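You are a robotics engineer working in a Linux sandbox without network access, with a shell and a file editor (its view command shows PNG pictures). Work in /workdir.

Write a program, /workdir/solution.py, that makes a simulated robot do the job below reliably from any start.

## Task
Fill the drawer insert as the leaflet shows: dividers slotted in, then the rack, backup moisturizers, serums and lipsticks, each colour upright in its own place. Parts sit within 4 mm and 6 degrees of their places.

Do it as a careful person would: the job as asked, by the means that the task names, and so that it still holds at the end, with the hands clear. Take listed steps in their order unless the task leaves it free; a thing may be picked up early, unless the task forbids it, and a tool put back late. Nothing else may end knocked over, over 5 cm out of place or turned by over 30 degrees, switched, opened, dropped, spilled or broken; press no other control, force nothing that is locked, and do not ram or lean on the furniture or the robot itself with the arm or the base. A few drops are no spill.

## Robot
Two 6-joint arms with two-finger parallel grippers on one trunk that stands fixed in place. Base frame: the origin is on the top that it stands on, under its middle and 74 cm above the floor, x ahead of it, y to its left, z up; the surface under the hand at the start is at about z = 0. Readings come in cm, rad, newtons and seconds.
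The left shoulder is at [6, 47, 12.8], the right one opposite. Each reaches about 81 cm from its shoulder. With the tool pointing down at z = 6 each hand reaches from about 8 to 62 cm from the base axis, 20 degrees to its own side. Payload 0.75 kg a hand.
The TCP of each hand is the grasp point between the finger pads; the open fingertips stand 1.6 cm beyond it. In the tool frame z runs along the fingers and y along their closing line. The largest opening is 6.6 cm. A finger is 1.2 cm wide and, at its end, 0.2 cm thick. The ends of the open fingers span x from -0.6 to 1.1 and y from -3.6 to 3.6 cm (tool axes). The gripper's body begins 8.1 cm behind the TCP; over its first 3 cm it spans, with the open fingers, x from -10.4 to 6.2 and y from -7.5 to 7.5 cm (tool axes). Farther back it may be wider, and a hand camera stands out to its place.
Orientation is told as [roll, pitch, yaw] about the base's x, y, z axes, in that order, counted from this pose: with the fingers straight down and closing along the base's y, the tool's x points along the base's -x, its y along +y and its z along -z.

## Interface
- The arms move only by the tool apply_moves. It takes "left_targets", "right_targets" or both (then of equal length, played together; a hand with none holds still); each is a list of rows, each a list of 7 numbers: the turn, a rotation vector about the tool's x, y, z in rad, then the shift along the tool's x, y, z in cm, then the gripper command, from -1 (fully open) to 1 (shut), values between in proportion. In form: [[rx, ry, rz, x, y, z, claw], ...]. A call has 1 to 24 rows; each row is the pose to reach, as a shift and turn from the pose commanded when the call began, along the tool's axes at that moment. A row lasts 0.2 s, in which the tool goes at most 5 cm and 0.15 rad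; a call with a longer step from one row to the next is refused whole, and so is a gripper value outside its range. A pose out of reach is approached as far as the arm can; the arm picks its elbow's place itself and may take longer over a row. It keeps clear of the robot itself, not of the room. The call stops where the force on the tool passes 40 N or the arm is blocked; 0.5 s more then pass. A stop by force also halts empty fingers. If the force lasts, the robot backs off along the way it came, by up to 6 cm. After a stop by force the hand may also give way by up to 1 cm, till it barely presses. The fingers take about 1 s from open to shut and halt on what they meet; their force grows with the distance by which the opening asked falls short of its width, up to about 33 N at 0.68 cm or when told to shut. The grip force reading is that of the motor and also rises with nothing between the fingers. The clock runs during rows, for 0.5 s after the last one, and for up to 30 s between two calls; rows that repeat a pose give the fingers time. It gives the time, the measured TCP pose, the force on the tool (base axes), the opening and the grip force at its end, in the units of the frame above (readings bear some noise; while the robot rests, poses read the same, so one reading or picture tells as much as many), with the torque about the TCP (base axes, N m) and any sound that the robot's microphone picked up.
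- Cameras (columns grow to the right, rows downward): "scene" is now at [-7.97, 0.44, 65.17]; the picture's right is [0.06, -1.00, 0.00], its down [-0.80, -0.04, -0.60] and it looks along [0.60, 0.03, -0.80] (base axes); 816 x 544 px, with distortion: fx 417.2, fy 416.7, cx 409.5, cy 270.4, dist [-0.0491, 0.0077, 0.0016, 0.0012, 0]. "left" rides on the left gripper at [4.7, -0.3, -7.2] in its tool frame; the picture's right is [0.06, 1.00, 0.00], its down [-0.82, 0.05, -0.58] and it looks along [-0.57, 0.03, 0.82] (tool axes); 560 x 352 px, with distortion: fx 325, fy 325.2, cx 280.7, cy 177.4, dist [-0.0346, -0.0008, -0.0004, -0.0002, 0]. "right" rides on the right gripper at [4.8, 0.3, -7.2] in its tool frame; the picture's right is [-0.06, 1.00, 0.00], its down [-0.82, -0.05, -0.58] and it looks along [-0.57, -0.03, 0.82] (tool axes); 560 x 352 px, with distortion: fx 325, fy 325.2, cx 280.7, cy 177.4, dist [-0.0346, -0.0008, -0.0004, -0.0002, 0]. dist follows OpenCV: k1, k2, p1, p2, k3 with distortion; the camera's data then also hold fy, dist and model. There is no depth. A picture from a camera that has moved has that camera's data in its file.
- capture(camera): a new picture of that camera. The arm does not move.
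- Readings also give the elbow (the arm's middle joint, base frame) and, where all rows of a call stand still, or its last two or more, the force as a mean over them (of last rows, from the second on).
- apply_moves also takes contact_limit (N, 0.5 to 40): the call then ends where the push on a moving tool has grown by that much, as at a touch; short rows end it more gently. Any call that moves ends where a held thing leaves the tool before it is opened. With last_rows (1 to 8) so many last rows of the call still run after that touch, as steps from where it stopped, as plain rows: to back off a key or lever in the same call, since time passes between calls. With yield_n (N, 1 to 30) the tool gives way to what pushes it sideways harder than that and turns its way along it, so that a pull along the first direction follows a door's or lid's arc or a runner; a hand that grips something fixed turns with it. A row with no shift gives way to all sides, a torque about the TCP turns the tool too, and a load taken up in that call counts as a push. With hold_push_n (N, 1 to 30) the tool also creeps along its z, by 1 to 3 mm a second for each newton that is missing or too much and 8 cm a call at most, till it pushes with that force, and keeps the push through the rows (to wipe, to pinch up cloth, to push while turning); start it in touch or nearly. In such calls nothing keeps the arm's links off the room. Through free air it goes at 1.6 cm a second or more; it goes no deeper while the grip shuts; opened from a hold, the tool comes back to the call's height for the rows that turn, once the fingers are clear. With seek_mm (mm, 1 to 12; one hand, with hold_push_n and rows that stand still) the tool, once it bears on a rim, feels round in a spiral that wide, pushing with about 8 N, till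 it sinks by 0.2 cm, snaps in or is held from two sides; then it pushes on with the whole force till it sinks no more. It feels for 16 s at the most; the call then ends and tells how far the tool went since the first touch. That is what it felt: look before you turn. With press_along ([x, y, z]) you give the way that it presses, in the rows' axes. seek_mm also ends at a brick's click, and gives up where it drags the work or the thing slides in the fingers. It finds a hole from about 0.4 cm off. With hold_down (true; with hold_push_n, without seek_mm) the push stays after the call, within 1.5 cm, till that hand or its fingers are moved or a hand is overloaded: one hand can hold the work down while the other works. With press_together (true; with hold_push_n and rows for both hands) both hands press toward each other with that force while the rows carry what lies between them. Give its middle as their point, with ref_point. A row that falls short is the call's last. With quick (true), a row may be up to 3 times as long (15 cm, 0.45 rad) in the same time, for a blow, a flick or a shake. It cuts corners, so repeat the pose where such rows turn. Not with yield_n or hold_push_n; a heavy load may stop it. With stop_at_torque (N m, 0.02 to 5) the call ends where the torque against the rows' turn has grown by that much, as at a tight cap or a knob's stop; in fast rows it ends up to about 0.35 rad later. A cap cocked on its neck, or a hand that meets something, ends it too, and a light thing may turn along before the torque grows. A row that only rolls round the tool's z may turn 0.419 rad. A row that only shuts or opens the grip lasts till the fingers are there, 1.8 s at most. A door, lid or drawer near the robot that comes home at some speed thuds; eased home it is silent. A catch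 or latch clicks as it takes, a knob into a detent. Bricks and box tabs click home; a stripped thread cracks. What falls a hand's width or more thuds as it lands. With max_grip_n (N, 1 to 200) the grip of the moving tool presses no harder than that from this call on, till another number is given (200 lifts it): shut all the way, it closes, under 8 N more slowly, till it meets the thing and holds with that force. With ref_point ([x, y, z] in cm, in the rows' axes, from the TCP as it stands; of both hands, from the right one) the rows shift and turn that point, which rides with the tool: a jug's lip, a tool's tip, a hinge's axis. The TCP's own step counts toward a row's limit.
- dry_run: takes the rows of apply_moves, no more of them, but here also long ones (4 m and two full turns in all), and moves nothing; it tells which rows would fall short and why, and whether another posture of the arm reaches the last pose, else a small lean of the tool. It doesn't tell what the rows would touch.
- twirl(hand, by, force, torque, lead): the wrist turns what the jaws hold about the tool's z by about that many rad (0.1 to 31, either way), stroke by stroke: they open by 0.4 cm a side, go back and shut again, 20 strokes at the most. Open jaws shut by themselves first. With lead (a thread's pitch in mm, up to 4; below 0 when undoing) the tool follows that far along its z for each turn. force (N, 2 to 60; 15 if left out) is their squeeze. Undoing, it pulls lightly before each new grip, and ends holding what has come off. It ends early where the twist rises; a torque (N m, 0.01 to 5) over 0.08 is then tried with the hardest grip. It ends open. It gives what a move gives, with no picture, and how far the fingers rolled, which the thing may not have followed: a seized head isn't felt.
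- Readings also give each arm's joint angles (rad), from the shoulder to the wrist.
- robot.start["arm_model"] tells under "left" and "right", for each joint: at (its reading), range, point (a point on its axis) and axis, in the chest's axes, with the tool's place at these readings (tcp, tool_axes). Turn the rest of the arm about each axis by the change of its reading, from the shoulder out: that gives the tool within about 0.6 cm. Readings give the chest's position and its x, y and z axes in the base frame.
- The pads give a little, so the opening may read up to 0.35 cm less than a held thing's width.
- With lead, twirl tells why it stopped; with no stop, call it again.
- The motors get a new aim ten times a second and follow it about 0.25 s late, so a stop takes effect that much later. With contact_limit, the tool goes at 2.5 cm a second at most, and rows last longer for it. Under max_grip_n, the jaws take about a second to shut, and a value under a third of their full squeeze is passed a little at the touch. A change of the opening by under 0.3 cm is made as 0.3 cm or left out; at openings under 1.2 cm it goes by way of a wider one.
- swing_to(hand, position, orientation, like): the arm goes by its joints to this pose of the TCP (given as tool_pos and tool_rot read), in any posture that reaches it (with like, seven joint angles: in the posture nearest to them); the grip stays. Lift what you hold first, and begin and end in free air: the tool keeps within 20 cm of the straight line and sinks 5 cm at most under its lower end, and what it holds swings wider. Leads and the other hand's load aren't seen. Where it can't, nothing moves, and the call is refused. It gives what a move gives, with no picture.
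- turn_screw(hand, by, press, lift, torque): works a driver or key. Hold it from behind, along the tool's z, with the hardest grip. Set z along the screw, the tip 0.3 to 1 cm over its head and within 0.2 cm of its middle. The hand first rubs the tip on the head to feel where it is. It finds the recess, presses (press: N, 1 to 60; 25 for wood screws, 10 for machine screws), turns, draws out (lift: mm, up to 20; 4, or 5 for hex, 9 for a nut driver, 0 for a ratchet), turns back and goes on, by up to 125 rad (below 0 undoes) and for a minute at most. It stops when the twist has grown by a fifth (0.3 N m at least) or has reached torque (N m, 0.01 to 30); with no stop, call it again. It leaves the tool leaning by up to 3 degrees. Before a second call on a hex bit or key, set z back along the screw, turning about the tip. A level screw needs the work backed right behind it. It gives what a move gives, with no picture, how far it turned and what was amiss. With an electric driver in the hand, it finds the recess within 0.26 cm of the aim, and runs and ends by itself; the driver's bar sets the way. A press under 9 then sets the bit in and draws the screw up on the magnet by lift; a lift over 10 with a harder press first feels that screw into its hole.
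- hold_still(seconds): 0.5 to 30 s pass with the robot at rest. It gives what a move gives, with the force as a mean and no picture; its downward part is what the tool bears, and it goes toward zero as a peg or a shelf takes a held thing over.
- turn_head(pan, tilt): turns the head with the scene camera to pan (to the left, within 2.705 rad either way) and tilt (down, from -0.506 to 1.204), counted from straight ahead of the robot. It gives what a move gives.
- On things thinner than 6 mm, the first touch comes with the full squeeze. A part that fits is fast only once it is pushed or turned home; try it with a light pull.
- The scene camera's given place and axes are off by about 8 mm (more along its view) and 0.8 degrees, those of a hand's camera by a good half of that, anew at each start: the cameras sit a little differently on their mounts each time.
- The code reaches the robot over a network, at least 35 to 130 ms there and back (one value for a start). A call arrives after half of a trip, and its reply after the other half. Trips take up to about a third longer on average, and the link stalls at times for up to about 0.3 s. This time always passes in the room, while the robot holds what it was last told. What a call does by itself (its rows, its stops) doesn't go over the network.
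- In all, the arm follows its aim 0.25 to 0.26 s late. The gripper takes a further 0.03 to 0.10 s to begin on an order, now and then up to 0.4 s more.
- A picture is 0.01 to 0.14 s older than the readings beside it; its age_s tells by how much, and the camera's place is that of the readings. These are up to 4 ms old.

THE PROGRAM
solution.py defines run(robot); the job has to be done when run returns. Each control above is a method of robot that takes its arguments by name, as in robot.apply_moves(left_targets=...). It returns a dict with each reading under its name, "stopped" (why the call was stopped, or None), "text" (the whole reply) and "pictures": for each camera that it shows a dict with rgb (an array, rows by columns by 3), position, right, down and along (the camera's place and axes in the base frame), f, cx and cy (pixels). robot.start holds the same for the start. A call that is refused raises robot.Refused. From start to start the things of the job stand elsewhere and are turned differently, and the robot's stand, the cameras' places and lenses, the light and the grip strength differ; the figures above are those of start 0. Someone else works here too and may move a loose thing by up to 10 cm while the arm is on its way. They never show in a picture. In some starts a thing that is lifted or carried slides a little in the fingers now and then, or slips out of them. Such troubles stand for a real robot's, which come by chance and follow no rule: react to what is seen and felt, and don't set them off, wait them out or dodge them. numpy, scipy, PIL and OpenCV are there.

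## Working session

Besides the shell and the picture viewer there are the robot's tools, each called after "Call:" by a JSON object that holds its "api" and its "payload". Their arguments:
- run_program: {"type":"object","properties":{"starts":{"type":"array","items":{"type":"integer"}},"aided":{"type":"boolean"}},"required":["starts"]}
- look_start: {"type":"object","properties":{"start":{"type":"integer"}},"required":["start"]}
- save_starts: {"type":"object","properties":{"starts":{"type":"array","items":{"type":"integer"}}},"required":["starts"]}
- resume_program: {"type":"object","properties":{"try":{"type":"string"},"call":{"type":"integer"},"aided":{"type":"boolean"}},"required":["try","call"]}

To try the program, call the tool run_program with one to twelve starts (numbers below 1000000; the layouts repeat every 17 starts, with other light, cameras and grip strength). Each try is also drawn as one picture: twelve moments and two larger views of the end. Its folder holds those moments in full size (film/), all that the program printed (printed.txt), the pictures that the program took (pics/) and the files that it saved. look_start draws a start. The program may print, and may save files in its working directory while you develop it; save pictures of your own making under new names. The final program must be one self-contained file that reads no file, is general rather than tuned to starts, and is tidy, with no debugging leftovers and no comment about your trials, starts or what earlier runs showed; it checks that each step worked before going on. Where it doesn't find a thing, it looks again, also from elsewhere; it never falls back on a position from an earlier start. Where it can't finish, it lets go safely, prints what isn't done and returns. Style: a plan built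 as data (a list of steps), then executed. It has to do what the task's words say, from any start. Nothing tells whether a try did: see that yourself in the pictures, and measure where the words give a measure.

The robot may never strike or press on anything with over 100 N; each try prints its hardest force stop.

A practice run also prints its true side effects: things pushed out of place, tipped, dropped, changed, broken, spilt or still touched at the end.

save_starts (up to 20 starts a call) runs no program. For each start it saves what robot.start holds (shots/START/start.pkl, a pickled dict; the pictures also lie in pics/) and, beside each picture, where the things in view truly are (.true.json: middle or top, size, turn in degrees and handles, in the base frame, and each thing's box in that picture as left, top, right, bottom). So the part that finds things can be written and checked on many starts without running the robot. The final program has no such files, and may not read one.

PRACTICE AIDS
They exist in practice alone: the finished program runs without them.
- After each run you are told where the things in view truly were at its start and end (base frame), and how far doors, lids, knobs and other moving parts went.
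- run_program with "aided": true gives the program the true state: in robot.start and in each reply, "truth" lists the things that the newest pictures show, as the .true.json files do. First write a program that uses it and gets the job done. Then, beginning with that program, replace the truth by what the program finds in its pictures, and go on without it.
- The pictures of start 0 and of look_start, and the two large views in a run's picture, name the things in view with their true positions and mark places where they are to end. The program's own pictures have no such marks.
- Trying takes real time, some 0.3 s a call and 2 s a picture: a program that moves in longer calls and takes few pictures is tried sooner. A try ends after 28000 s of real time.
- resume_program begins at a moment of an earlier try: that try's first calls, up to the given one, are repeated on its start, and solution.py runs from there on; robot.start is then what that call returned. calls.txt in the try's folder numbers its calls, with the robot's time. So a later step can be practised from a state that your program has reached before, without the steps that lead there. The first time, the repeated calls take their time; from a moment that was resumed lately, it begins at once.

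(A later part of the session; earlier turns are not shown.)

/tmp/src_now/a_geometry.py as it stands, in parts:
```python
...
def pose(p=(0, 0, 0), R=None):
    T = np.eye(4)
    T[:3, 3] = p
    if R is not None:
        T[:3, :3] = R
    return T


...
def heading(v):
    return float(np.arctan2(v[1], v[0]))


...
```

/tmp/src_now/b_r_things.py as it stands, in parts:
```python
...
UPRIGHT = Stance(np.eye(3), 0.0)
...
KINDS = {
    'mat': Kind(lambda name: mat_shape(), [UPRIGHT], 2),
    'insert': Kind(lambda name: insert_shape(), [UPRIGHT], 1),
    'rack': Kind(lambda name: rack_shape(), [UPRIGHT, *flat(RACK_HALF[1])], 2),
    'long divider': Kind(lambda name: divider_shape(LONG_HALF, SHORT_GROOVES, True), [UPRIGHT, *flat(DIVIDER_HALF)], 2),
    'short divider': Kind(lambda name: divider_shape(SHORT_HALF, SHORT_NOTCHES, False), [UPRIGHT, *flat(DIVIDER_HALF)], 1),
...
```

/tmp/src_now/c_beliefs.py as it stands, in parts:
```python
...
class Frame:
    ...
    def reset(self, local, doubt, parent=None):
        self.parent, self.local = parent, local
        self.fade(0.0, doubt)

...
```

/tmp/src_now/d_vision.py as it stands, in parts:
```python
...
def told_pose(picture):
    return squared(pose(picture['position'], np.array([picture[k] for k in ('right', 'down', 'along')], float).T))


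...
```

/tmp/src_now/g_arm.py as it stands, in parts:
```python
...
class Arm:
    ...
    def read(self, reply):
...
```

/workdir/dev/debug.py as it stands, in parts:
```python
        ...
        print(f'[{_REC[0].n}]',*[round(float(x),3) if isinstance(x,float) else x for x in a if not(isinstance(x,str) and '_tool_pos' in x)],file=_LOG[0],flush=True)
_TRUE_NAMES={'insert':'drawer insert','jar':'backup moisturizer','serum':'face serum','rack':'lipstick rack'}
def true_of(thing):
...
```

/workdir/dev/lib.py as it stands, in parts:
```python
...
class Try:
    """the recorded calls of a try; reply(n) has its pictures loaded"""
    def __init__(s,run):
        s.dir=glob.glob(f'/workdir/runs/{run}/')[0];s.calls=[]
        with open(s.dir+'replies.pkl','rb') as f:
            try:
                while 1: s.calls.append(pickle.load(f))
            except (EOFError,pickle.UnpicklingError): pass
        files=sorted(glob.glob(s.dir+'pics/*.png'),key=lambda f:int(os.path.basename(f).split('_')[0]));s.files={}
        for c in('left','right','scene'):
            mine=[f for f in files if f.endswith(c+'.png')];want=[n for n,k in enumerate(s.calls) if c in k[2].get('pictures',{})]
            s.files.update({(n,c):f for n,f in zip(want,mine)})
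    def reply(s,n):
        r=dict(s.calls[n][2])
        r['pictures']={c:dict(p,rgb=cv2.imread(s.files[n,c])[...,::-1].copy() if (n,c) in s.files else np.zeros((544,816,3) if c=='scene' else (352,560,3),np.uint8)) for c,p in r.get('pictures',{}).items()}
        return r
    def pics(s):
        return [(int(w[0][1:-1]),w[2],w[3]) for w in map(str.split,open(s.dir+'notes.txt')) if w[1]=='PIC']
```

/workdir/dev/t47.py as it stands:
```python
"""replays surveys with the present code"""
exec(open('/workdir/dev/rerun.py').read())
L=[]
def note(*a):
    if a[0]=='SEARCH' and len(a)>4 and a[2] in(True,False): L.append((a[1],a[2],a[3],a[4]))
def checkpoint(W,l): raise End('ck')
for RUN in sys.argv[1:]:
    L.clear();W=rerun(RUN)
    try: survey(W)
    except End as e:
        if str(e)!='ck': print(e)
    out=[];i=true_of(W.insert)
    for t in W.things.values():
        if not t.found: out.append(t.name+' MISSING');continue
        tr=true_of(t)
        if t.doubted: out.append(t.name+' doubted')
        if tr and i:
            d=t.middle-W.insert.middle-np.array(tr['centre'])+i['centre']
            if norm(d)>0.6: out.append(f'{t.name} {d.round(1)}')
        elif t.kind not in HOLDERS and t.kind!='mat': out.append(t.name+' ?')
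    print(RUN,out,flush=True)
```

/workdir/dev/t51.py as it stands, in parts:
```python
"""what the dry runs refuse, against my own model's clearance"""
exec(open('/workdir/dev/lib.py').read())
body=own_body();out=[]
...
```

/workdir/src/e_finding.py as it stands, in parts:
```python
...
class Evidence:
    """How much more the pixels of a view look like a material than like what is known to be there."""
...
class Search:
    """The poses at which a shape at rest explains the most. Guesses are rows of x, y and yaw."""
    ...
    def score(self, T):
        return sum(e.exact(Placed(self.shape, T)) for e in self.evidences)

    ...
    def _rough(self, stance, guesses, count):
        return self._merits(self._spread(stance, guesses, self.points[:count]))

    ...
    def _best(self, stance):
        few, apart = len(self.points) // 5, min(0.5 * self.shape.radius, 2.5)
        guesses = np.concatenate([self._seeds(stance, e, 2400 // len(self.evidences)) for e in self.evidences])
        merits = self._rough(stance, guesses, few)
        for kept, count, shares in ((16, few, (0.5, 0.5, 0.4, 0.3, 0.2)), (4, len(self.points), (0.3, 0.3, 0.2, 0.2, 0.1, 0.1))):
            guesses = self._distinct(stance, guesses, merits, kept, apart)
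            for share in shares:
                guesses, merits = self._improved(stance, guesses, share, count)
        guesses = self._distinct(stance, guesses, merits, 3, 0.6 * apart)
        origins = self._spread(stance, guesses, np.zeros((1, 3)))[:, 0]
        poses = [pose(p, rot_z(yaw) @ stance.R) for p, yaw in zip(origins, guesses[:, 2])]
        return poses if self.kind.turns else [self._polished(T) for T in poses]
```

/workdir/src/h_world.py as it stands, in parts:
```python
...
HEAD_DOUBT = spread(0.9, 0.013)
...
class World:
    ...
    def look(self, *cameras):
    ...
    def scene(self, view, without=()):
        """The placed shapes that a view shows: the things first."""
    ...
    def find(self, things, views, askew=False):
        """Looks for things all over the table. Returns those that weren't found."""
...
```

Call:
{"api": "save_starts", "payload": {"starts": [320,321,322,323,324,325,326,327,328,329,330,331,332,333,334,335,336,337,338,339]}}

```text
shots/320: start.pkl, pics/000_scene.true.json, pics/000_right.true.json, pics/000_left.true.json
shots/321: start.pkl, pics/000_scene.true.json, pics/000_right.true.json, pics/000_left.true.json
shots/322: start.pkl, pics/000_scene.true.json, pics/000_right.true.json, pics/000_left.true.json
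shots/323: start.pkl, pics/000_scene.true.json, pics/000_right.true.json, pics/000_left.true.json
shots/324: start.pkl, pics/000_scene.true.json, pics/000_right.true.json, pics/000_left.true.json
shots/325: start.pkl, pics/000_scene.true.json, pics/000_right.true.json, pics/000_left.true.json
shots/326: start.pkl, pics/000_scene.true.json, pics/000_right.true.json, pics/000_left.true.json
shots/327: start.pkl, pics/000_scene.true.json, pics/000_right.true.json, pics/000_left.true.json
shots/328: start.pkl, pics/000_scene.true.json, pics/000_right.true.json, pics/000_left.true.json
shots/329: start.pkl, pics/000_scene.true.json, pics/000_right.true.json, pics/000_left.true.json
shots/330: start.pkl, pics/000_scene.true.json, pics/000_right.true.json, pics/000_left.true.json
shots/331: start.pkl, pics/000_scene.true.json, pics/000_right.true.json, pics/000_left.true.json
shots/332: start.pkl, pics/000_scene.true.json, pics/000_right.true.json, pics/000_left.true.json
shots/333: start.pkl, pics/000_scene.true.json, pics/000_right.true.json, pics/000_left.true.json
shots/334: start.pkl, pics/000_scene.true.json, pics/000_right.true.json, pics/000_left.true.json
shots/335: start.pkl, pics/000_scene.true.json, pics/000_right.true.json, pics/000_left.true.json
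shots/336: start.pkl, pics/000_scene.true.json, pics/000_right.true.json, pics/000_left.true.json
shots/337: start.pkl, pics/000_scene.true.json, pics/000_right.true.json, pics/000_left.true.json
shots/338: start.pkl, pics/000_scene.true.json, pics/000_right.true.json, pics/000_left.true.json
shots/339: start.pkl, pics/000_scene.true.json, pics/000_right.true.json, pics/000_left.true.json
```

Call:
{"api": "save_starts", "payload": {"starts": [340,341,342,343,344,345,346,347,348,349,350,351,352,353,354,355,356,357,358,359]}}

```text
shots/340: start.pkl, pics/000_scene.true.json, pics/000_right.true.json, pics/000_left.true.json
shots/341: start.pkl, pics/000_scene.true.json, pics/000_right.true.json, pics/000_left.true.json
shots/342: start.pkl, pics/000_scene.true.json, pics/000_right.true.json, pics/000_left.true.json
shots/343: start.pkl, pics/000_scene.true.json, pics/000_right.true.json, pics/000_left.true.json
shots/344: start.pkl, pics/000_scene.true.json, pics/000_right.true.json, pics/000_left.true.json
shots/345: start.pkl, pics/000_scene.true.json, pics/000_right.true.json, pics/000_left.true.json
shots/346: start.pkl, pics/000_scene.true.json, pics/000_right.true.json, pics/000_left.true.json
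shots/347: start.pkl, pics/000_scene.true.json, pics/000_right.true.json, pics/000_left.true.json
shots/348: start.pkl, pics/000_scene.true.json, pics/000_right.true.json, pics/000_left.true.json
shots/349: start.pkl, pics/000_scene.true.json, pics/000_right.true.json, pics/000_left.true.json
shots/350: start.pkl, pics/000_scene.true.json, pics/000_right.true.json, pics/000_left.true.json
shots/351: start.pkl, pics/000_scene.true.json, pics/000_right.true.json, pics/000_left.true.json
shots/352: start.pkl, pics/000_scene.true.json, pics/000_right.true.json, pics/000_left.true.json
shots/353: start.pkl, pics/000_scene.true.json, pics/000_right.true.json, pics/000_left.true.json
shots/354: start.pkl, pics/000_scene.true.json, pics/000_right.true.json, pics/000_left.true.json
shots/355: start.pkl, pics/000_scene.true.json, pics/000_right.true.json, pics/000_left.true.json
shots/356: start.pkl, pics/000_scene.true.json, pics/000_right.true.json, pics/000_left.true.json
shots/357: start.pkl, pics/000_scene.true.json, pics/000_right.true.json, pics/000_left.true.json
shots/358: start.pkl, pics/000_scene.true.json, pics/000_right.true.json, pics/000_left.true.json
shots/359: start.pkl, pics/000_scene.true.json, pics/000_right.true.json, pics/000_left.true.json
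```

Call:
{"api": "save_starts", "payload": {"starts": [360,361,362,363,364,365,366,367,368,369,370,371,372,373,374,375,376,377,378,379]}}

```text
shots/360: start.pkl, pics/000_scene.true.json, pics/000_right.true.json, pics/000_left.true.json
shots/361: start.pkl, pics/000_scene.true.json, pics/000_right.true.json, pics/000_left.true.json
shots/362: start.pkl, pics/000_scene.true.json, pics/000_right.true.json, pics/000_left.true.json
shots/363: start.pkl, pics/000_scene.true.json, pics/000_right.true.json, pics/000_left.true.json
shots/364: start.pkl, pics/000_scene.true.json, pics/000_right.true.json, pics/000_left.true.json
shots/365: start.pkl, pics/000_scene.true.json, pics/000_right.true.json, pics/000_left.true.json
shots/366: start.pkl, pics/000_scene.true.json, pics/000_right.true.json, pics/000_left.true.json
shots/367: start.pkl, pics/000_scene.true.json, pics/000_right.true.json, pics/000_left.true.json
shots/368: start.pkl, pics/000_scene.true.json, pics/000_right.true.json, pics/000_left.true.json
shots/369: start.pkl, pics/000_scene.true.json, pics/000_right.true.json, pics/000_left.true.json
shots/370: start.pkl, pics/000_scene.true.json, pics/000_right.true.json, pics/000_left.true.json
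shots/371: start.pkl, pics/000_scene.true.json, pics/000_right.true.json, pics/000_left.true.json
shots/372: start.pkl, pics/000_scene.true.json, pics/000_right.true.json, pics/000_left.true.json
shots/373: start.pkl, pics/000_scene.true.json, pics/000_right.true.json, pics/000_left.true.json
shots/374: start.pkl, pics/000_scene.true.json, pics/000_right.true.json, pics/000_left.true.json
shots/375: start.pkl, pics/000_scene.true.json, pics/000_right.true.json, pics/000_left.true.json
shots/376: start.pkl, pics/000_scene.true.json, pics/000_right.true.json, pics/000_left.true.json
shots/377: start.pkl, pics/000_scene.true.json, pics/000_right.true.json, pics/000_left.true.json
shots/378: start.pkl, pics/000_scene.true.json, pics/000_right.true.json, pics/000_left.true.json
shots/379: start.pkl, pics/000_scene.true.json, pics/000_right.true.json, pics/000_left.true.json
```

Call:
{"api": "save_starts", "payload": {"starts": [380,381,382,383,384,385,386,387,388,389,390,391,392,393,394,395,396,397,398,399]}}

```text
shots/380: start.pkl, pics/000_scene.true.json, pics/000_right.true.json, pics/000_left.true.json
shots/381: start.pkl, pics/000_scene.true.json, pics/000_right.true.json, pics/000_left.true.json
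shots/382: start.pkl, pics/000_scene.true.json, pics/000_right.true.json, pics/000_left.true.json
shots/383: start.pkl, pics/000_scene.true.json, pics/000_right.true.json, pics/000_left.true.json
shots/384: start.pkl, pics/000_scene.true.json, pics/000_right.true.json, pics/000_left.true.json
shots/385: start.pkl, pics/000_scene.true.json, pics/000_right.true.json, pics/000_left.true.json
shots/386: start.pkl, pics/000_scene.true.json, pics/000_right.true.json, pics/000_left.true.json
shots/387: start.pkl, pics/000_scene.true.json, pics/000_right.true.json, pics/000_left.true.json
shots/388: start.pkl, pics/000_scene.true.json, pics/000_right.true.json, pics/000_left.true.json
shots/389: start.pkl, pics/000_scene.true.json, pics/000_right.true.json, pics/000_left.true.json
shots/390: start.pkl, pics/000_scene.true.json, pics/000_right.true.json, pics/000_left.true.json
shots/391: start.pkl, pics/000_scene.true.json, pics/000_right.true.json, pics/000_left.true.json
shots/392: start.pkl, pics/000_scene.true.json, pics/000_right.true.json, pics/000_left.true.json
shots/393: start.pkl, pics/000_scene.true.json, pics/000_right.true.json, pics/000_left.true.json
shots/394: start.pkl, pics/000_scene.true.json, pics/000_right.true.json, pics/000_left.true.json
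shots/395: start.pkl, pics/000_scene.true.json, pics/000_right.true.json, pics/000_left.true.json
shots/396: start.pkl, pics/000_scene.true.json, pics/000_right.true.json, pics/000_left.true.json
shots/397: start.pkl, pics/000_scene.true.json, pics/000_right.true.json, pics/000_left.true.json
shots/398: start.pkl, pics/000_scene.true.json, pics/000_right.true.json, pics/000_left.true.json
shots/399: start.pkl, pics/000_scene.true.json, pics/000_right.true.json, pics/000_left.true.json
```

```bash
cd /workdir; export OMP_NUM_THREADS=1; cat > dev/t53.py <<'E'
"""mat and insert from the start pictures"""
exec(open('/workdir/dev/lib.py').read())
L=[]
def note(*a):
    if a[0]=='SEARCH': L.append(a)
for n in sys.argv[1:]:
    st=pickle.load(open(f'/workdir/shots/{n}/start.pkl','rb'))
    class R:
        start=st
        class Refused(Exception): pass
        def capture(s,camera): return st
    W=World(R());W.head.reset(told_pose(st['pictures']['scene']),HEAD_DOUBT);L.clear()
    v=W.look('scene');miss=W.find([W.mat,W.insert],v)
    tr=json.load(open(f'/workdir/shots/{n}/pics/000_scene.true.json'));tr=tr['things'] if isinstance(tr,dict) else tr
    i=[t for t in tr if t['name']=='drawer insert']
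    rgb=v[0].rgb[200:480,150:650]
    print(n,[t.name for t in miss],'mat',[(a[2].round(1).tolist(),round(a[3],2)) for a in L if a[1]=='mat'],'insert',(W.insert.middle-i[0]['centre']).round(1) if i else '?',L[-1][4] if len(L[-1])>4 else '','mean',rgb.mean((0,1)).round(),'glare %.2f'%(rgb.min(2)>238).mean(),'%.2f'%(rgb.max(2)>250).mean(),flush=True)
E
(python3 dev/t53.py $(seq 300 349) > v/m1.txt 2>&1 &  python3 dev/t53.py $(seq 350 399) > v/m2.txt 2>&1; wait); cat v/m1.txt v/m2.txt
```

```text
300 [] mat [([35.2, 3.9], np.float64(0.77))] insert [ 0.8 -0.1 -0.5] tilt 2 sup 0.61 mean [124. 112. 102.] glare 0.00 0.00
301 [] mat [([34.9, 5.1], np.float64(0.67))] insert [ 0.1  0.2 -0.1] tilt 0 sup 0.72 mean [153. 129. 104.] glare 0.00 0.00
302 [] mat [([35.5, 5.1], np.float64(0.74))] insert [ 0.5 -0.   0.1] tilt 0 sup 0.69 mean [150. 126. 103.] glare 0.00 0.00
303 [] mat [([34.8, 5.6], np.float64(0.69))] insert [ 0.4  0.1 -0.1] tilt 1 sup 0.77 mean [143. 128. 108.] glare 0.00 0.00
304 [] mat [([34.7, 2.1], np.float64(0.63))] insert [ 0.1  1.8 -0.2] tilt 0 sup 0.69 mean [172. 149. 118.] glare 0.00 0.02
305 [] mat [([34.8, 5.4], np.float64(0.65))] insert [-0.   0.4 -0.1] tilt 0 sup 0.70 mean [153. 128. 106.] glare 0.00 0.01
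306 [] mat [([36.0, 5.6], np.float64(0.85))] insert [0.8 0.7 0.2] tilt 1 sup 0.80 mean [191. 171. 145.] glare 0.01 0.30
307 [] mat [([34.3, 6.0], np.float64(0.71))] insert [-0.4  1.1 -0. ] tilt 1 sup 0.71 mean [153. 134. 115.] glare 0.00 0.07
308 [] mat [([36.4, 5.6], np.float64(0.78))] insert [1.9 0.8 0. ] tilt 1 sup 0.69 mean [133. 119. 103.] glare 0.00 0.00
309 [] mat [([33.3, 5.4], np.float64(0.6))] insert [-1.7  1.1 -0.1] tilt 0 sup 0.76 mean [161. 138. 113.] glare 0.00 0.07
310 [] mat [([35.6, 0.7], np.float64(0.7))] insert [-0.1  0.9  0. ] tilt 0 sup 0.74 mean [169. 154. 136.] glare 0.02 0.11
311 [] mat [([35.2, 5.2], np.float64(0.58))] insert [ 0.4  0.7 -0.2] tilt 1 sup 0.79 mean [135. 116.  97.] glare 0.00 0.00
312 [] mat [([34.9, 4.4], np.float64(0.68))] insert [-1.  -0.4  0.4] tilt 0 sup 0.73 mean [156. 136. 112.] glare 0.00 0.03
313 [] mat [([34.9, 4.0], np.float64(0.63))] insert [-1.  -1.1  0.4] tilt 0 sup 0.71 mean [137. 116.  96.] glare 0.00 0.00
314 [] mat [([34.1, 5.8], np.float64(0.68))] insert [-0.7  0.2 -0.2] tilt 0 sup 0.79 mean [142. 130. 110.] glare 0.00 0.01
315 [] mat [([34.6, 5.1], np.float64(0.7))] insert [-0.9  0.3  0.3] tilt 1 sup 0.75 mean [162. 137. 117.] glare 0.00 0.02
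316 [] mat [([35.5, 4.3], np.float64(0.76))] insert [-0.2 -0.6  0.3] tilt 1 sup 0.75 mean [144. 120. 100.] glare 0.00 0.04
317 [] mat [([35.8, 5.0], np.float64(0.78))] insert [ 0.8  0.4 -0.3] tilt 2 sup 0.63 mean [128. 106.  82.] glare 0.00 0.00
318 [] mat [([36.0, 3.9], np.float64(0.8))] insert [ 0.6 -1.   0.2] tilt 0 sup 0.68 mean [125. 111.  93.] glare 0.00 0.00
319 [] mat [([34.4, 5.3], np.float64(0.57))] insert [-0.8  0.3  0. ] tilt 1 sup 0.71 mean [111.  93.  79.] glare 0.00 0.00
320 [] mat [([35.2, 5.7], np.float64(0.72))] insert [-0.1 -0.   0. ] tilt 0 sup 0.73 mean [184. 173. 157.] glare 0.08 0.20
321 [] mat [([35.9, 1.8], np.float64(0.71))] insert [0.3 1.3 0.1] tilt 0 sup 0.67 mean [138. 123. 103.] glare 0.00 0.00
322 [] mat [([33.7, 5.9], np.float64(0.59))] insert [-0.5  0.6 -0.1] tilt 1 sup 0.69 mean [150. 140. 123.] glare 0.00 0.01
323 [] mat [([36.1, 3.9], np.float64(0.78))] insert [ 1.2 -1.8 -0. ] tilt 1 sup 0.73 mean [155. 138. 117.] glare 0.00 0.01
324 [] mat [([33.6, 4.7], np.float64(0.67))] insert [-1.9 -0.1  0. ] tilt 0 sup 0.73 mean [147. 127. 105.] glare 0.00 0.00
325 [] mat [([33.4, 2.9], np.float64(0.69))] insert [-1.4 -1.3  0.1] tilt 1 sup 0.68 mean [122. 102.  83.] glare 0.00 0.00
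326 [] mat [([34.2, 4.8], np.float64(0.62))] insert [-0.3  0.6 -0.2] tilt 0 sup 0.72 mean [158. 131. 104.] glare 0.00 0.12
327 [] mat [([36.1, -0.5], np.float64(0.74))] insert [ 1.2 -0.7 -0. ] tilt 1 sup 0.74 mean [133. 103.  80.] glare 0.00 0.04
328 [] mat [([35.7, 5.3], np.float64(0.68))] insert [ 1.6  0.4 -0.2] tilt 1 sup 0.77 mean [113.  97.  80.] glare 0.00 0.00
329 [] mat [([34.0, 5.1], np.float64(0.7))] insert [-1.2  0.1 -0. ] tilt 1 sup 0.72 mean [149. 124.  97.] glare 0.00 0.00
330 ['insert'] mat [([35.0, 5.4], np.float64(0.59))] insert [-39.7  -5.4  -0.9] tilt 0 sup 0.40 mean [133. 117.  96.] glare 0.00 0.01
331 [] mat [([35.8, 4.1], np.float64(0.77))] insert [ 0.8 -0.3 -0. ] tilt 1 sup 0.69 mean [122. 106.  89.] glare 0.00 0.00
332 [] mat [([35.4, 4.4], np.float64(0.63))] insert [ 0.1 -0.2  0.1] tilt 1 sup 0.71 mean [183. 153. 123.] glare 0.00 0.09
333 [] mat [([34.8, 5.5], np.float64(0.7))] insert [-0.2  0.5 -0.1] tilt 0 sup 0.73 mean [130. 121. 107.] glare 0.00 0.00
334 [] mat [([36.1, 3.0], np.float64(0.78))] insert [ 1.3 -2.  -0.4] tilt 2 sup 0.65 mean [165. 133. 105.] glare 0.00 0.02
335 [] mat [([35.3, 4.6], np.float64(0.67))] insert [ 0.  -0.6 -0. ] tilt 0 sup 0.74 mean [142. 131. 111.] glare 0.00 0.00
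336 [] mat [([34.8, 5.7], np.float64(0.66))] insert [ 0.4  1.2 -0.1] tilt 1 sup 0.66 mean [130. 111.  96.] glare 0.00 0.04
337 [] mat [([35.3, 6.0], np.float64(0.65))] insert [0.  0.4 0. ] tilt 1 sup 0.74 mean [133. 110.  89.] glare 0.00 0.01
338 [] mat [([35.3, 1.4], np.float64(0.7))] insert [-0.1  0.8 -0. ] tilt 0 sup 0.66 mean [133. 113.  93.] glare 0.00 0.00
339 [] mat [([35.5, 5.1], np.float64(0.66))] insert [ 0.1 -0.1  0.1] tilt 0 sup 0.75 mean [165. 134. 108.] glare 0.00 0.04
340 [] mat [([35.5, 4.8], np.float64(0.67))] insert [-0.  -0.2  0.1] tilt 1 sup 0.77 mean [151. 126.  92.] glare 0.00 0.07
341 [] mat [([35.2, 5.5], np.float64(0.72))] insert [-0.4  0.5  0. ] tilt 0 sup 0.75 mean [130. 111.  93.] glare 0.00 0.06
342 [] mat [([34.8, 6.3], np.float64(0.65))] insert [-0.   1.6  0.2] tilt 1 sup 0.75 mean [130. 103.  83.] glare 0.00 0.00
343 [] mat [([33.9, 3.4], np.float64(0.56))] insert [-0.3 -1.1 -0.3] tilt 1 sup 0.76 mean [118. 102.  84.] glare 0.00 0.00
344 [] mat [([33.6, 0.2], np.float64(0.67))] insert [-1.8  0.3  0.1] tilt 0 sup 0.76 mean [142. 125. 108.] glare 0.00 0.00
345 [] mat [([35.8, 4.0], np.float64(0.71))] insert [ 0.4 -1.7  0. ] tilt 1 sup 0.77 mean [156. 130. 106.] glare 0.00 0.06
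346 [] mat [([36.3, 5.2], np.float64(0.81))] insert [ 0.7 -0.1  0.1] tilt 0 sup 0.71 mean [120. 106.  88.] glare 0.00 0.01
347 [] mat [([35.4, 4.3], np.float64(0.55))] insert [ 0.7  0.6 -0.2] tilt 1 sup 0.76 mean [165. 148. 127.] glare 0.00 0.00
348 [] mat [([34.6, 5.0], np.float64(0.72))] insert [-0.7 -0.5  0. ] tilt 0 sup 0.67 mean [128. 117. 101.] glare 0.00 0.00
349 [] mat [([35.2, 3.6], np.float64(0.71))] insert [ 0.6 -0.  -0.1] tilt 0 sup 0.67 mean [168. 149. 128.] glare 0.01 0.10
350 [] mat [([34.6, 6.0], np.float64(0.69))] insert [-0.5  1.8 -0. ] tilt 1 sup 0.77 mean [131. 115. 100.] glare 0.00 0.03
351 [] mat [([34.7, 4.8], np.float64(0.73))] insert [-0.3  0.1 -0.3] tilt 2 sup 0.64 mean [157. 134. 108.] glare 0.00 0.10
352 [] mat [([33.4, 5.1], np.float64(0.65))] insert [-2.1 -0.2  0.1] tilt 0 sup 0.76 mean [121. 100.  85.] glare 0.00 0.00
353 [] mat [([35.6, 4.8], np.float64(0.8))] insert [ 1.1  0.5 -0. ] tilt 1 sup 0.67 mean [108.  99.  82.] glare 0.00 0.00
354 [] mat [([35.6, 4.5], np.float64(0.79))] insert [ 0.3 -0.7  0.2] tilt 0 sup 0.68 mean [133. 111.  90.] glare 0.00 0.00
355 [] mat [([35.7, 0.5], np.float64(0.71))] insert [ 0.9 -0.1 -0.1] tilt 2 sup 0.68 mean [157. 131. 106.] glare 0.00 0.00
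356 [] mat [([37.4, 7.1], np.float64(0.68))] insert [1.3 1.2 0.3] tilt 1 sup 0.76 mean [120. 102.  86.] glare 0.00 0.00
357 [] mat [([35.3, 6.4], np.float64(0.66))] insert [ 0.3  1.1 -0.1] tilt 1 sup 0.71 mean [144. 120.  92.] glare 0.00 0.00
358 [] mat [([34.2, 5.1], np.float64(0.65))] insert [-1.  -0.4  0.2] tilt 0 sup 0.69 mean [155. 135. 112.] glare 0.00 0.00
359 [] mat [([34.2, 6.7], np.float64(0.64))] insert [ 0.2  2.2 -0.1] tilt 1 sup 0.77 mean [145. 121.  92.] glare 0.00 0.00
360 [] mat [([34.8, 4.3], np.float64(0.56))] insert [-0.1  0.1 -0.1] tilt 0 sup 0.74 mean [114.  98.  77.] glare 0.00 0.00
361 [] mat [([35.4, 0.2], np.float64(0.65))] insert [-0.3  0.7  0.1] tilt 1 sup 0.72 mean [119. 102.  82.] glare 0.00 0.00
362 [] mat [([34.3, 4.3], np.float64(0.6))] insert [-1.  -0.6 -0. ] tilt 0 sup 0.76 mean [124. 105.  90.] glare 0.00 0.00
363 [] mat [([35.0, 4.6], np.float64(0.69))] insert [-0.8 -0.6  0.3] tilt 0 sup 0.72 mean [154. 135. 114.] glare 0.00 0.01
364 [] mat [([34.0, 5.9], np.float64(0.6))] insert [-1.4  0.3  0.1] tilt 1 sup 0.78 mean [176. 153. 128.] glare 0.00 0.10
365 ['insert'] mat [([35.4, 5.1], np.float64(0.74))] insert [-39.7  -5.4  -0.9] tilt 0 sup 0.48 mean [143. 124. 103.] glare 0.00 0.00
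366 [] mat [([35.7, 4.3], np.float64(0.76))] insert [0.4 0.3 0. ] tilt 0 sup 0.69 mean [132. 109.  86.] glare 0.00 0.00
367 [] mat [([33.9, 4.5], np.float64(0.66))] insert [-1.7 -0.3  0.1] tilt 1 sup 0.77 mean [134. 114.  93.] glare 0.00 0.00
368 [] mat [([35.4, 6.5], np.float64(0.72))] insert [ 1.3  1.8 -0.5] tilt 2 sup 0.64 mean [134. 121. 104.] glare 0.00 0.00
369 [] mat [([34.8, 5.1], np.float64(0.67))] insert [ 0.3 -0.2 -0.2] tilt 1 sup 0.78 mean [129. 114.  99.] glare 0.00 0.00
370 [] mat [([35.1, 3.9], np.float64(0.6))] insert [ 0.5 -1.5 -0.2] tilt 1 sup 0.74 mean [198. 184. 153.] glare 0.02 0.42
371 [] mat [([34.5, 5.3], np.float64(0.72))] insert [-1.1  0.   0.1] tilt 0 sup 0.76 mean [145. 123.  98.] glare 0.00 0.01
372 [] mat [([33.6, 1.0], np.float64(0.65))] insert [-1.5  0.6 -0. ] tilt 0 sup 0.70 mean [149. 128. 105.] glare 0.00 0.00
373 [] mat [([35.2, 3.3], np.float64(0.6))] insert [ 0.2 -1.1 -0.1] tilt 1 sup 0.74 mean [168. 146. 123.] glare 0.00 0.03
374 [] mat [([33.7, 5.2], np.float64(0.74))] insert [-0.7  0.1 -0.3] tilt 0 sup 0.66 mean [135. 116.  97.] glare 0.00 0.00
375 [] mat [([35.3, 5.2], np.float64(0.73))] insert [-0.2  0.3  0.3] tilt 0 sup 0.80 mean [182. 158. 133.] glare 0.00 0.09
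376 [] mat [([34.4, 3.8], np.float64(0.67))] insert [ 0.5 -0.4 -0.2] tilt 1 sup 0.69 mean [126. 109.  95.] glare 0.00 0.00
377 [] mat [([35.0, 5.4], np.float64(0.53))] insert [ 0.3  0.8 -0.1] tilt 0 sup 0.74 mean [169. 152. 134.] glare 0.00 0.02
378 [] mat [([34.0, 0.1], np.float64(0.66))] insert [-0.7  0.3 -0.2] tilt 0 sup 0.79 mean [147. 133. 110.] glare 0.00 0.00
379 [] mat [([35.1, 6.2], np.float64(0.61))] insert [-0.7  1.1  0.1] tilt 0 sup 0.78 mean [141. 117.  92.] glare 0.00 0.00
380 [] mat [([35.0, 5.0], np.float64(0.71))] insert [-0.4 -0.1  0.3] tilt 1 sup 0.74 mean [125. 110.  92.] glare 0.00 0.00
381 [] mat [([35.6, 3.6], np.float64(0.62))] insert [ 1.3  0.2 -0.4] tilt 1 sup 0.75 mean [138. 124. 103.] glare 0.01 0.08
382 [] mat [([34.2, 5.9], np.float64(0.67))] insert [-0.5  0.7  0. ] tilt 0 sup 0.73 mean [168. 145. 120.] glare 0.00 0.06
383 [] mat [([35.3, 4.7], np.float64(0.68))] insert [-0.1 -0.1  0. ] tilt 0 sup 0.76 mean [158. 142. 115.] glare 0.00 0.00
384 [] mat [([34.9, 5.2], np.float64(0.65))] insert [-1.   0.5  0.2] tilt 0 sup 0.75 mean [146. 126. 102.] glare 0.00 0.05
385 [] mat [([35.7, 5.7], np.float64(0.72))] insert [ 1.5  1.  -0.5] tilt 2 sup 0.64 mean [148. 124.  96.] glare 0.00 0.00
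386 [] mat [([34.3, 4.4], np.float64(0.69))] insert [-0.9 -0.2  0. ] tilt 1 sup 0.72 mean [132. 107.  83.] glare 0.00 0.02
387 [] mat [([35.1, 5.7], np.float64(0.64))] insert [ 0.5  0.8 -0.1] tilt 1 sup 0.75 mean [137. 134. 124.] glare 0.01 0.03
388 [] mat [([36.4, 5.4], np.float64(0.78))] insert [ 1.7  0.6 -0.1] tilt 1 sup 0.73 mean [188. 174. 155.] glare 0.03 0.23
389 [] mat [([34.0, -1.1], np.float64(0.7))] insert [-1.9 -1.7  0.2] tilt 0 sup 0.67 mean [159. 136. 114.] glare 0.00 0.04
390 [] mat [([35.1, 3.9], np.float64(0.62))] insert [-0.  -0.2 -0. ] tilt 1 sup 0.77 mean [131. 110.  89.] glare 0.00 0.00
391 [] mat [([36.0, 3.8], np.float64(0.75))] insert [ 1.2 -1.1 -0.1] tilt 1 sup 0.71 mean [128. 116. 100.] glare 0.00 0.00
392 [] mat [([35.3, 4.5], np.float64(0.7))] insert [-0.  -0.9  0.1] tilt 1 sup 0.73 mean [120. 102.  82.] glare 0.00 0.00
393 [] mat [([35.6, 6.2], np.float64(0.64))] insert [ 1.5  0.7 -0.1] tilt 1 sup 0.72 mean [121. 106.  88.] glare 0.00 0.00
394 [] mat [([35.1, 5.5], np.float64(0.57))] insert [ 0.3  1.2 -0.1] tilt 1 sup 0.67 mean [147. 127. 108.] glare 0.00 0.00
395 [] mat [([36.7, 0.3], np.float64(0.77))] insert [1.9 0.4 0.1] tilt 1 sup 0.70 mean [154. 133. 114.] glare 0.01 0.01
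396 [] mat [([35.5, 4.9], np.float64(0.58))] insert [-0.1 -0.2  0.3] tilt 1 sup 0.76 mean [150. 135. 113.] glare 0.00 0.00
397 [] mat [([36.0, 4.9], np.float64(0.77))] insert [ 1.3 -0.2 -0.1] tilt 0 sup 0.71 mean [141. 118.  92.] glare 0.00 0.04
398 [] mat [([34.3, 5.2], np.float64(0.6))] insert [-0.2  0.7 -0.2] tilt 0 sup 0.70 mean [169. 139. 112.] glare 0.00 0.00
399 [] mat [([36.3, 4.0], np.float64(0.79))] insert [ 1.4 -0.9 -0.1] tilt 1 sup 0.76 mean [176. 141. 106.] glare 0.00 0.10
```

```bash
cd /workdir; export OMP_NUM_THREADS=1; sed "s/if a\[0\]=='SEARCH': L.append(a)/if a[0]=='SEARCH': L.append(a)\n    if a[0]=='ATTEMPT': print(*[round(float(x),2) if isinstance(x,float) else x for x in a])/" dev/t53.py > dev/t54.py; python3 dev/t54.py 330 365; python3 -c "
import cv2,numpy as np
cv2.imwrite('/workdir/v/a.png',np.hstack([cv2.resize(cv2.imread(f'/workdir/shots/{n}/pics/000_scene.png')[120:420,200:600],None,fx=2,fy=2) for n in (330,365)]))"
```

```text
ATTEMPT insert [44.602  1.494  2.787] [42.996  1.485  2.901] 1.0 1.58 0.39 316 1.35 239.93
ATTEMPT insert [46.064  1.733  2.787] [43.347  1.606  2.9  ] 1.0 -1.56 0.4 306 1.39 247.27
ATTEMPT insert [45.372  6.201  2.787] [45.117  7.386  2.72 ] 1.0 -1.42 0.24 266 1.37 184.28
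ATTEMPT insert [43.347  1.576  2.9  ] [42.759  1.656  3.019] 1.0 1.58 0.39 309 1.34 236.36
ATTEMPT insert [43.256  9.271  3.819] [42.832  9.423  3.837] 1.0 1.57 0.41 298 -0.08 -5.68
ATTEMPT insert [43.347  1.576  2.9  ] [42.759  1.656  3.019] 1.0 1.58 0.39 309 -0.15 -17.95
ATTEMPT insert [43.347  1.606  2.9  ] [42.795  1.667  3.007] 1.0 -1.56 0.4 314 -0.15 -16.79
330 ['insert'] mat [([35.0, 5.4], np.float64(0.59))] insert [-39.7  -5.4  -0.9] tilt 0 sup 0.40 mean [133. 117.  96.] glare 0.00 0.01
ATTEMPT insert [43.837  5.45   2.787] [42.917  8.486  2.878] 1.0 -1.61 0.43 211 1.22 206.53
ATTEMPT insert [44.709  7.127  2.787] [43.497  9.293  2.802] 1.0 1.56 0.43 212 1.28 211.98
ATTEMPT insert [44.745  9.481  2.787] [43.054 10.446  2.875] 1.0 -1.56 0.48 213 1.2 209.88
ATTEMPT insert [43.498  9.323  2.802] [43.461  9.914  2.821] 1.0 -1.6 0.42 220 1.28 209.65
ATTEMPT insert [44.692  2.195  3.622] [43.471  1.698  3.571] 1.0 1.57 0.41 264 -0.12 -12.18
ATTEMPT insert [43.498  9.323  2.802] [43.461  9.914  2.821] 1.0 -1.6 0.42 220 -0.19 -21.85
ATTEMPT insert [43.497  9.293  2.802] [43.109  9.82   2.873] 1.0 1.57 0.48 197 -0.21 -23.49
365 ['insert'] mat [([35.4, 5.1], np.float64(0.74))] insert [-39.7  -5.4  -0.9] tilt 0 sup 0.48 mean [143. 124. 103.] glare 0.00 0.00
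```

View /workdir/v/a.png

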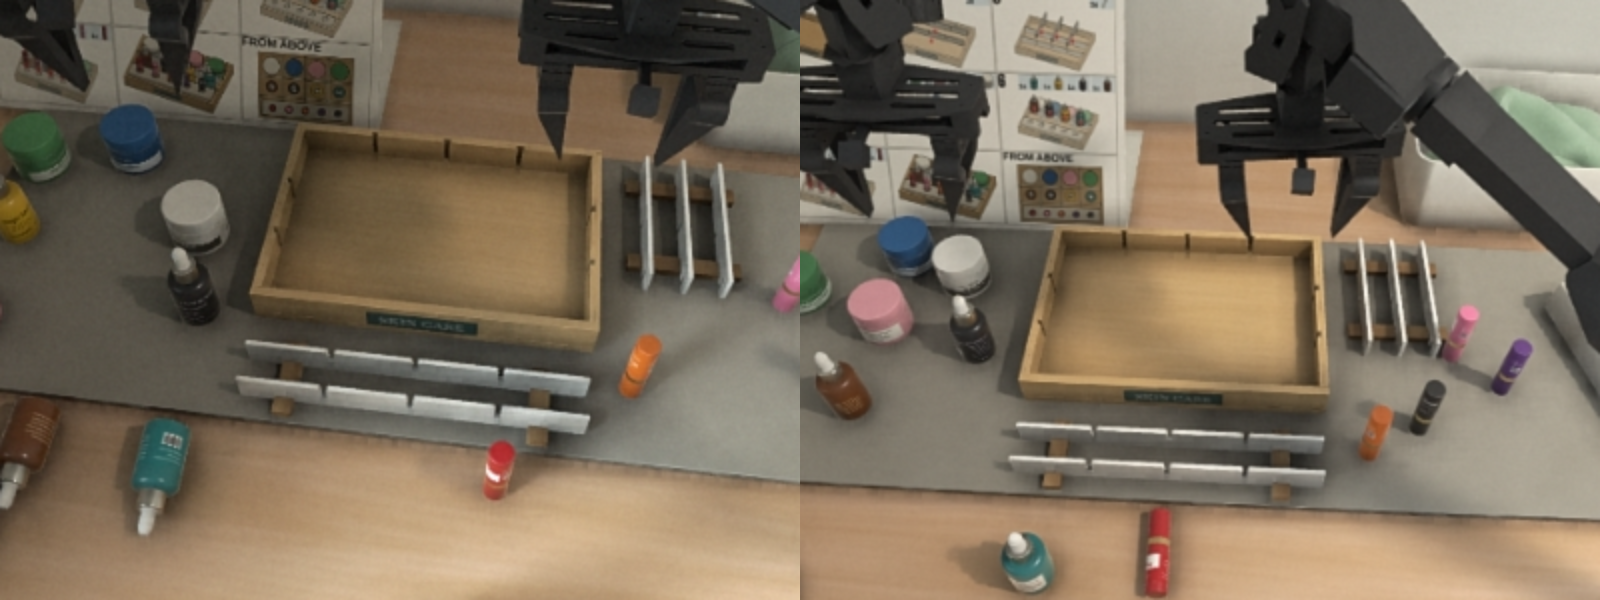

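```bash
cd /workdir; export OMP_NUM_THREADS=1; cat > dev/t55.py <<'E'
exec(open('/workdir/dev/lib.py').read())
for n in sys.argv[1:]:
    st=pickle.load(open(f'/workdir/shots/{n}/start.pkl','rb'))
    class R:
        start=st
        class Refused(Exception): pass
        def capture(s,camera): return st
    W=World(R());W.head.reset(told_pose(st['pictures']['scene']),HEAD_DOUBT)
    v=W.look('scene');W.find([W.mat],v)
    E=[Evidence(v[0],W.scene(v[0]),True)]
    for k in range(6):
        S=Search(W.insert.shape,KINDS['insert'],E,W.ground,np.random.default_rng(k))
        print(n,[(T[:2,3].round(1).tolist(),round(heading(T[:3,0]),2),int(S.score(T)[0]),round(float(S._rough(UPRIGHT,np.array([[*T[:2,3],heading(T[:3,0])]]),2000)[0]),2)) for T in S.poses])
    T=pose((39.7,5.4,.9));print('true',S.score(T),S._rough(UPRIGHT,np.array([[39.7,5.4,0]]),2000))
E
python3 dev/t55.py 330 365
```

```text
330 [([44.6, 1.5], -1.59, 758, 1.48), ([44.6, 1.5], 1.56, 756, 1.41), ([40.2, 5.8], 0.07, 736, 1.45)]
330 [([40.0, 5.9], -3.08, 774, 1.39), ([45.0, 1.4], 1.51, 765, 1.42), ([44.9, 1.3], -1.62, 763, 1.5)]
330 [([44.2, 1.6], 1.56, 755, 1.45), ([45.1, 1.7], -1.57, 750, 1.44), ([41.4, 5.8], -3.14, 750, 1.44)]
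330 [([45.1, 1.4], 1.54, 762, 1.44), ([44.8, 1.7], -1.58, 751, 1.51), ([40.3, 5.9], 0.04, 731, 1.38)]
330 [([39.6, 5.9], 0.03, 782, 1.42), ([44.8, 1.5], -1.64, 764, 1.38), ([45.2, 1.5], 1.53, 763, 1.43)]
330 [([38.9, 5.9], 0.02, 799, 1.45), ([44.7, 1.6], -1.58, 755, 1.49), ([46.2, 1.9], -1.77, 749, 1.45)]
true [767.826 563.015] [1.247]
365 [([40.6, 7.2], 0.19, 737, 1.11), ([45.0, 6.2], -1.55, 634, 1.32)]
365 [([40.5, 7.4], 0.07, 736, 1.17), ([44.5, 5.7], 1.57, 653, 1.28), ([44.5, 5.9], -1.67, 645, 1.24)]
365 [([41.1, 7.1], -3.14, 746, 1.13), ([45.2, 4.9], -1.66, 638, 1.17), ([45.1, 8.8], -1.52, 610, 1.1)]
365 [([44.1, 5.8], -1.84, 648, 1.26), ([45.1, 4.6], 1.47, 639, 1.16), ([44.2, 7.4], -1.41, 618, 1.2)]
365 [([45.0, 5.4], -1.61, 641, 1.23), ([44.8, 7.5], 1.67, 619, 1.2), ([44.3, 9.4], 1.76, 608, 1.19)]
365 [([44.5, 6.1], -1.57, 649, 1.27), ([44.3, 7.6], 1.7, 619, 1.18), ([43.7, 9.5], -1.43, 606, 1.19)]
true [765.049 567.591] [1.039]
```

```bash
cd /workdir; export OMP_NUM_THREADS=1; python3 - <<'E'
p='src/e_finding.py';s=open(p).read()
s=s.replace("""        few, apart = len(self.points) // 5, min(0.5 * self.shape.radius, 2.5)
""","""        few, width = len(self.points) // 5, (self.shape.high - self.shape.low)[:2].min()
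        apart = max(min(0.5 * self.shape.radius, 2.5), 0.4 * width)
""")
open(p,'w').write(s)
E
python3 dev/t55.py 330 365 | cut -c1-150; (python3 dev/t53.py $(seq 300 349) > v/m1.txt 2>&1 &  python3 dev/t53.py $(seq 350 399) > v/m2.txt 2>&1; wait); cat v/m1.txt v/m2.txt | grep -v "^[0-9]* \[\] " ; cat v/m1.txt v/m2.txt | grep -o "sup 0\.[0-9]*" | sort | head -5; cat v/m1.txt v/m2.txt | grep -o "float64([0-9.]*" | sort | head -3
```

```text
330 [([39.9, 5.8], -3.06, 822, 1.41), ([40.2, 5.7], 0.06, 786, 1.47), ([44.9, 1.8], -1.58, 741, 1.48)]
330 [([39.5, 5.5], -3.11, 826, 1.42), ([40.4, 6.0], 0.08, 773, 1.39), ([45.4, 1.7], -1.62, 749, 1.47)]
330 [([39.5, 5.7], -0.0, 834, 1.46), ([45.4, 2.1], 1.34, 753, 1.47), ([44.8, 6.0], -1.31, 701, 1.28)]
330 [([40.4, 5.9], 0.03, 773, 1.39), ([44.9, 1.4], 1.53, 751, 1.41), ([45.9, 1.7], -1.71, 745, 1.5)]
330 [([40.3, 5.6], -3.12, 817, 1.39), ([40.1, 5.9], 0.03, 795, 1.47), ([46.8, 1.7], 1.51, 718, 1.39)]
330 [([40.1, 5.7], -3.1, 824, 1.45), ([39.8, 5.8], 0.07, 807, 1.47), ([45.4, 1.7], -1.73, 753, 1.44)]
true [816.061 563.015] [1.286]
365 [([41.2, 5.0], 0.1, 652, 1.07), ([44.6, 6.1], -1.54, 616, 1.27), ([43.8, 6.8], 1.41, 611, 1.16)]
365 [([41.7, 7.3], -0.03, 642, 1.08), ([44.6, 5.7], -1.66, 618, 1.2), ([44.2, 8.5], 1.74, 589, 1.18)]
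365 [([39.7, 7.0], 0.16, 735, 1.1), ([45.7, 5.6], -1.69, 600, 1.14), ([44.5, 8.4], 1.85, 573, 1.14)]
365 [([44.1, 5.7], 1.6, 623, 1.14), ([41.3, 3.9], -2.88, 621, 1.07), ([44.9, 6.2], -1.73, 618, 1.21)]
365 [([40.2, 7.2], 0.03, 720, 1.15), ([44.8, 5.8], 1.62, 613, 1.15), ([45.2, 5.6], -1.65, 608, 1.19)]
365 [([40.3, 4.6], -2.96, 682, 1.11), ([44.6, 5.9], -1.55, 618, 1.22), ([45.0, 5.2], 1.45, 616, 1.17)]
true [735.789 567.591] [0.991]
sup 0.61
sup 0.62
sup 0.62
sup 0.64
sup 0.64
float64(0.54
float64(0.55
float64(0.56
```

```bash
cd /workdir; export OMP_NUM_THREADS=1; grep "SEARCH white jar\|ATTEMPT white jar\|SEARCH brown\|ATTEMPT brown" runs/029_start204/notes.txt | cut -c1-200; grep "black lipstick" runs/029_start208/notes.txt | cut -c1-200; R=$(ls -d runs/029_* | xargs -n1 basename); (python3 dev/t47.py $(echo $R | cut -d' ' -f1-6) > v/m1.txt 2>&1 & python3 dev/t47.py $(echo $R | cut -d' ' -f7-12) > v/m2.txt 2>&1; wait); cat v/m1.txt v/m2.txt | cut -c1-400; ls runs/029_start204/pics/*scene.png
```

```text
[57] ATTEMPT white jar [23.061  4.844  3.6  ] [23.645  4.223  3.601] -0.0 -1.566 0.336 181 0.935 33.22
[57] ATTEMPT white jar [22.555  2.31   3.375] [22.286  2.348  3.353] 1.0 0.708 0.331 194 0.98 32.898
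[57] ATTEMPT white jar [22.974  6.812  3.375] [22.227  7.183  3.35 ] 1.0 0.656 0.305 198 0.856 25.658
[57] ATTEMPT white jar [22.582  1.436  3.6  ] [23.478  1.034  2.446] -0.323 3.078 0.57 113 1.218 59.429
[57] ATTEMPT white jar [23.619  1.034  2.446] [23.892  1.06   2.464] -0.323 -0.085 0.38 143 0.913 37.844
[57] SEARCH white jar True [23.478  1.034  2.446] tilt 109 sup 0.57 [59. 38. 33. 33. 26.]
[57] ATTEMPT brown serum [14.587 30.81   4.535] [14.525 30.837  4.534] 1.0 1.588 0.256 68 0.84 2.069
[57] ATTEMPT brown serum [15.669 30.419  1.79 ] [15.318 30.386  2.063] 0.11 -0.247 0.244 107 0.585 0.098
[57] ATTEMPT brown serum [ 32.531 -10.905   5.435] [ 32.886 -11.016   5.426] 1.0 0.402 0.234 191 -0.022 -4.692
[57] ATTEMPT brown serum [34.774 49.028  5.435] [34.725 48.794  5.401] 1.0 2.725 0.433 113 0.208 17.201
[57] ATTEMPT brown serum [59.594 23.901  4.535] [59.594 23.901  4.535] 1.0 -2.276 0.0 0 0.0 0.0
[57] ATTEMPT brown serum [59.952 20.937  4.535] [59.952 20.937  4.535] 1.0 -0.782 0.0 0 0.0 0.0
[57] ATTEMPT brown serum [58.265 14.14   4.535] [58.265 14.14   4.535] 1.0 -0.397 0.0 0 0.0 0.0
[57] ATTEMPT brown serum [58.073 35.904  1.79 ] [58.073 35.904  1.79 ] 0.0 2.167 0.0 0 0.0 0.0
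[57] ATTEMPT brown serum [34.725 48.794  5.401] [34.739 48.803  5.397] 1.0 2.727 0.432 109 0.066 9.303
[57] SEARCH brown serum False [0.    0.    4.535] tilt 0 sup 0.43 [17.  3.  2.  0.  0.  0.  0.  0. -5.]
[54] ATTEMPT black lipstick [ 32.242 -36.248   1.82 ] [ 33.959 -35.606   1.822] -0.0 -3.133 0.43 159 0.388 25.576
[54] ATTEMPT black lipstick [ 32.401 -36.24    1.82 ] [ 33.184 -35.609   1.811] -0.001 0.007 0.445 156 0.387 27.488
[54] ATTEMPT black lipstick [ 33.278 -36.185   1.82 ] [ 34.158 -35.606   1.807] -0.001 -3.133 0.416 161 0.383 23.481
[54] ATTEMPT black lipstick [ 28.009 -43.121   3.715] [ 27.522 -42.686   4.409] 0.999 -0.029 0.659 41 1.054 18.151
[54] ATTEMPT black lipstick [ 33.184 -35.609   1.811] [ 34.228 -35.595   1.804] -0.001 -3.133 0.428 164 0.381 25.945
[54] ATTEMPT black lipstick [ 45.417 -36.049   1.82 ] [ 45.974 -35.478   1.809] -0.0 -3.131 0.483 117 0.42 25.868
[54] ATTEMPT black lipstick [ 45.086 -36.277   1.82 ] [ 45.344 -35.475   1.81 ] -0.0 0.005 0.484 125 0.433 27.536
[54] ATTEMPT black lipstick [ 43.685 -36.393   1.82 ] [ 42.567 -35.492   1.808] -0.001 -3.128 0.405 137 0.322 17.897
[54] ATTEMPT black lipstick [ 45.344 -35.475   1.81 ] [ 46.065 -35.46    1.8  ] -0.001 -3.131 0.463 113 0.422 22.869
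[54] ATTEMPT black lipstick [ 41.285 -21.57    1.82 ] [ 42.947 -21.508   1.832] 0.001 1.248 0.0 50 0.0 -6.0
[54] ATTEMPT black lipstick [ 45.344 -35.475   1.81 ] [ 46.065 -35.46    1.8  ] -0.001 -3.131 0.463 113 -0.081 2.833
[54] ATTEMPT black lipstick [ 25.424 -39.277   1.82 ] [ 25.664 -39.445   1.488] -0.032 2.086 0.334 20 0.431 1.364
[54] ATTEMPT black lipstick [ 24.944 -38.501   1.82 ] [ 25.821 -39.107   1.82 ] 0.0 0.953 0.407 28 -0.048 0.665
[54] ATTEMPT black lipstick [ 45.344 -35.475   1.81 ] [ 46.065 -35.46    1.8  ] -0.001 -3.131 0.463 113 -0.081 2.833
[54] ATTEMPT black lipstick [ 45.344 -35.475   1.81 ] [ 45.972 -35.406   1.411] 0.079 -0.009 0.528 112 -0.082 4.225
[54] SEARCH black lipstick False [0.    0.    3.715] tilt 0 sup 0.48 [28. 27. 26. 26. 26. 18. 23. 23. 18.  3.  3.  1.  1. -2. -6.]
029_start141 ['pink lipstick ?', 'orange lipstick ?', 'purple lipstick ?', 'black lipstick ?']
029_start200 ['pink lipstick ?', 'orange lipstick ?', 'purple lipstick ?', 'black lipstick ?']
029_start201 ['brown serum [-0.3 -0.2  0.5]', 'pink lipstick ?', 'orange lipstick ?', 'purple lipstick ?', 'black lipstick ?']
029_start202 ['pink lipstick ?', 'orange lipstick ?', 'purple lipstick ?', 'black lipstick ?']
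029_start203 ['pink lipstick ?', 'orange lipstick ?', 'purple lipstick ?', 'black lipstick ?']
029_start204 ['pink lipstick ?', 'orange lipstick ?', 'purple lipstick ?', 'black lipstick ?']
029_start205 ['pink lipstick ?', 'orange lipstick ?', 'purple lipstick ?', 'black lipstick ?']
029_start206 ['pink lipstick ?', 'orange lipstick ?', 'purple lipstick ?', 'black lipstick ?']
029_start207 ['pink lipstick ?', 'orange lipstick ?', 'purple lipstick ?', 'black lipstick ?']
029_start208 ['pink lipstick ?', 'orange lipstick ?', 'purple lipstick ?', 'black lipstick MISSING']
029_start209 ['pink lipstick ?', 'orange lipstick ?', 'purple lipstick ?', 'black lipstick ?']
029_start210 ['pink lipstick ?', 'orange lipstick ?', 'purple lipstick ?', 'black lipstick ?']
runs/029_start204/pics/000_scene.png
runs/029_start204/pics/003_scene.png
runs/029_start204/pics/007_scene.png
runs/029_start204/pics/068_scene.png
```

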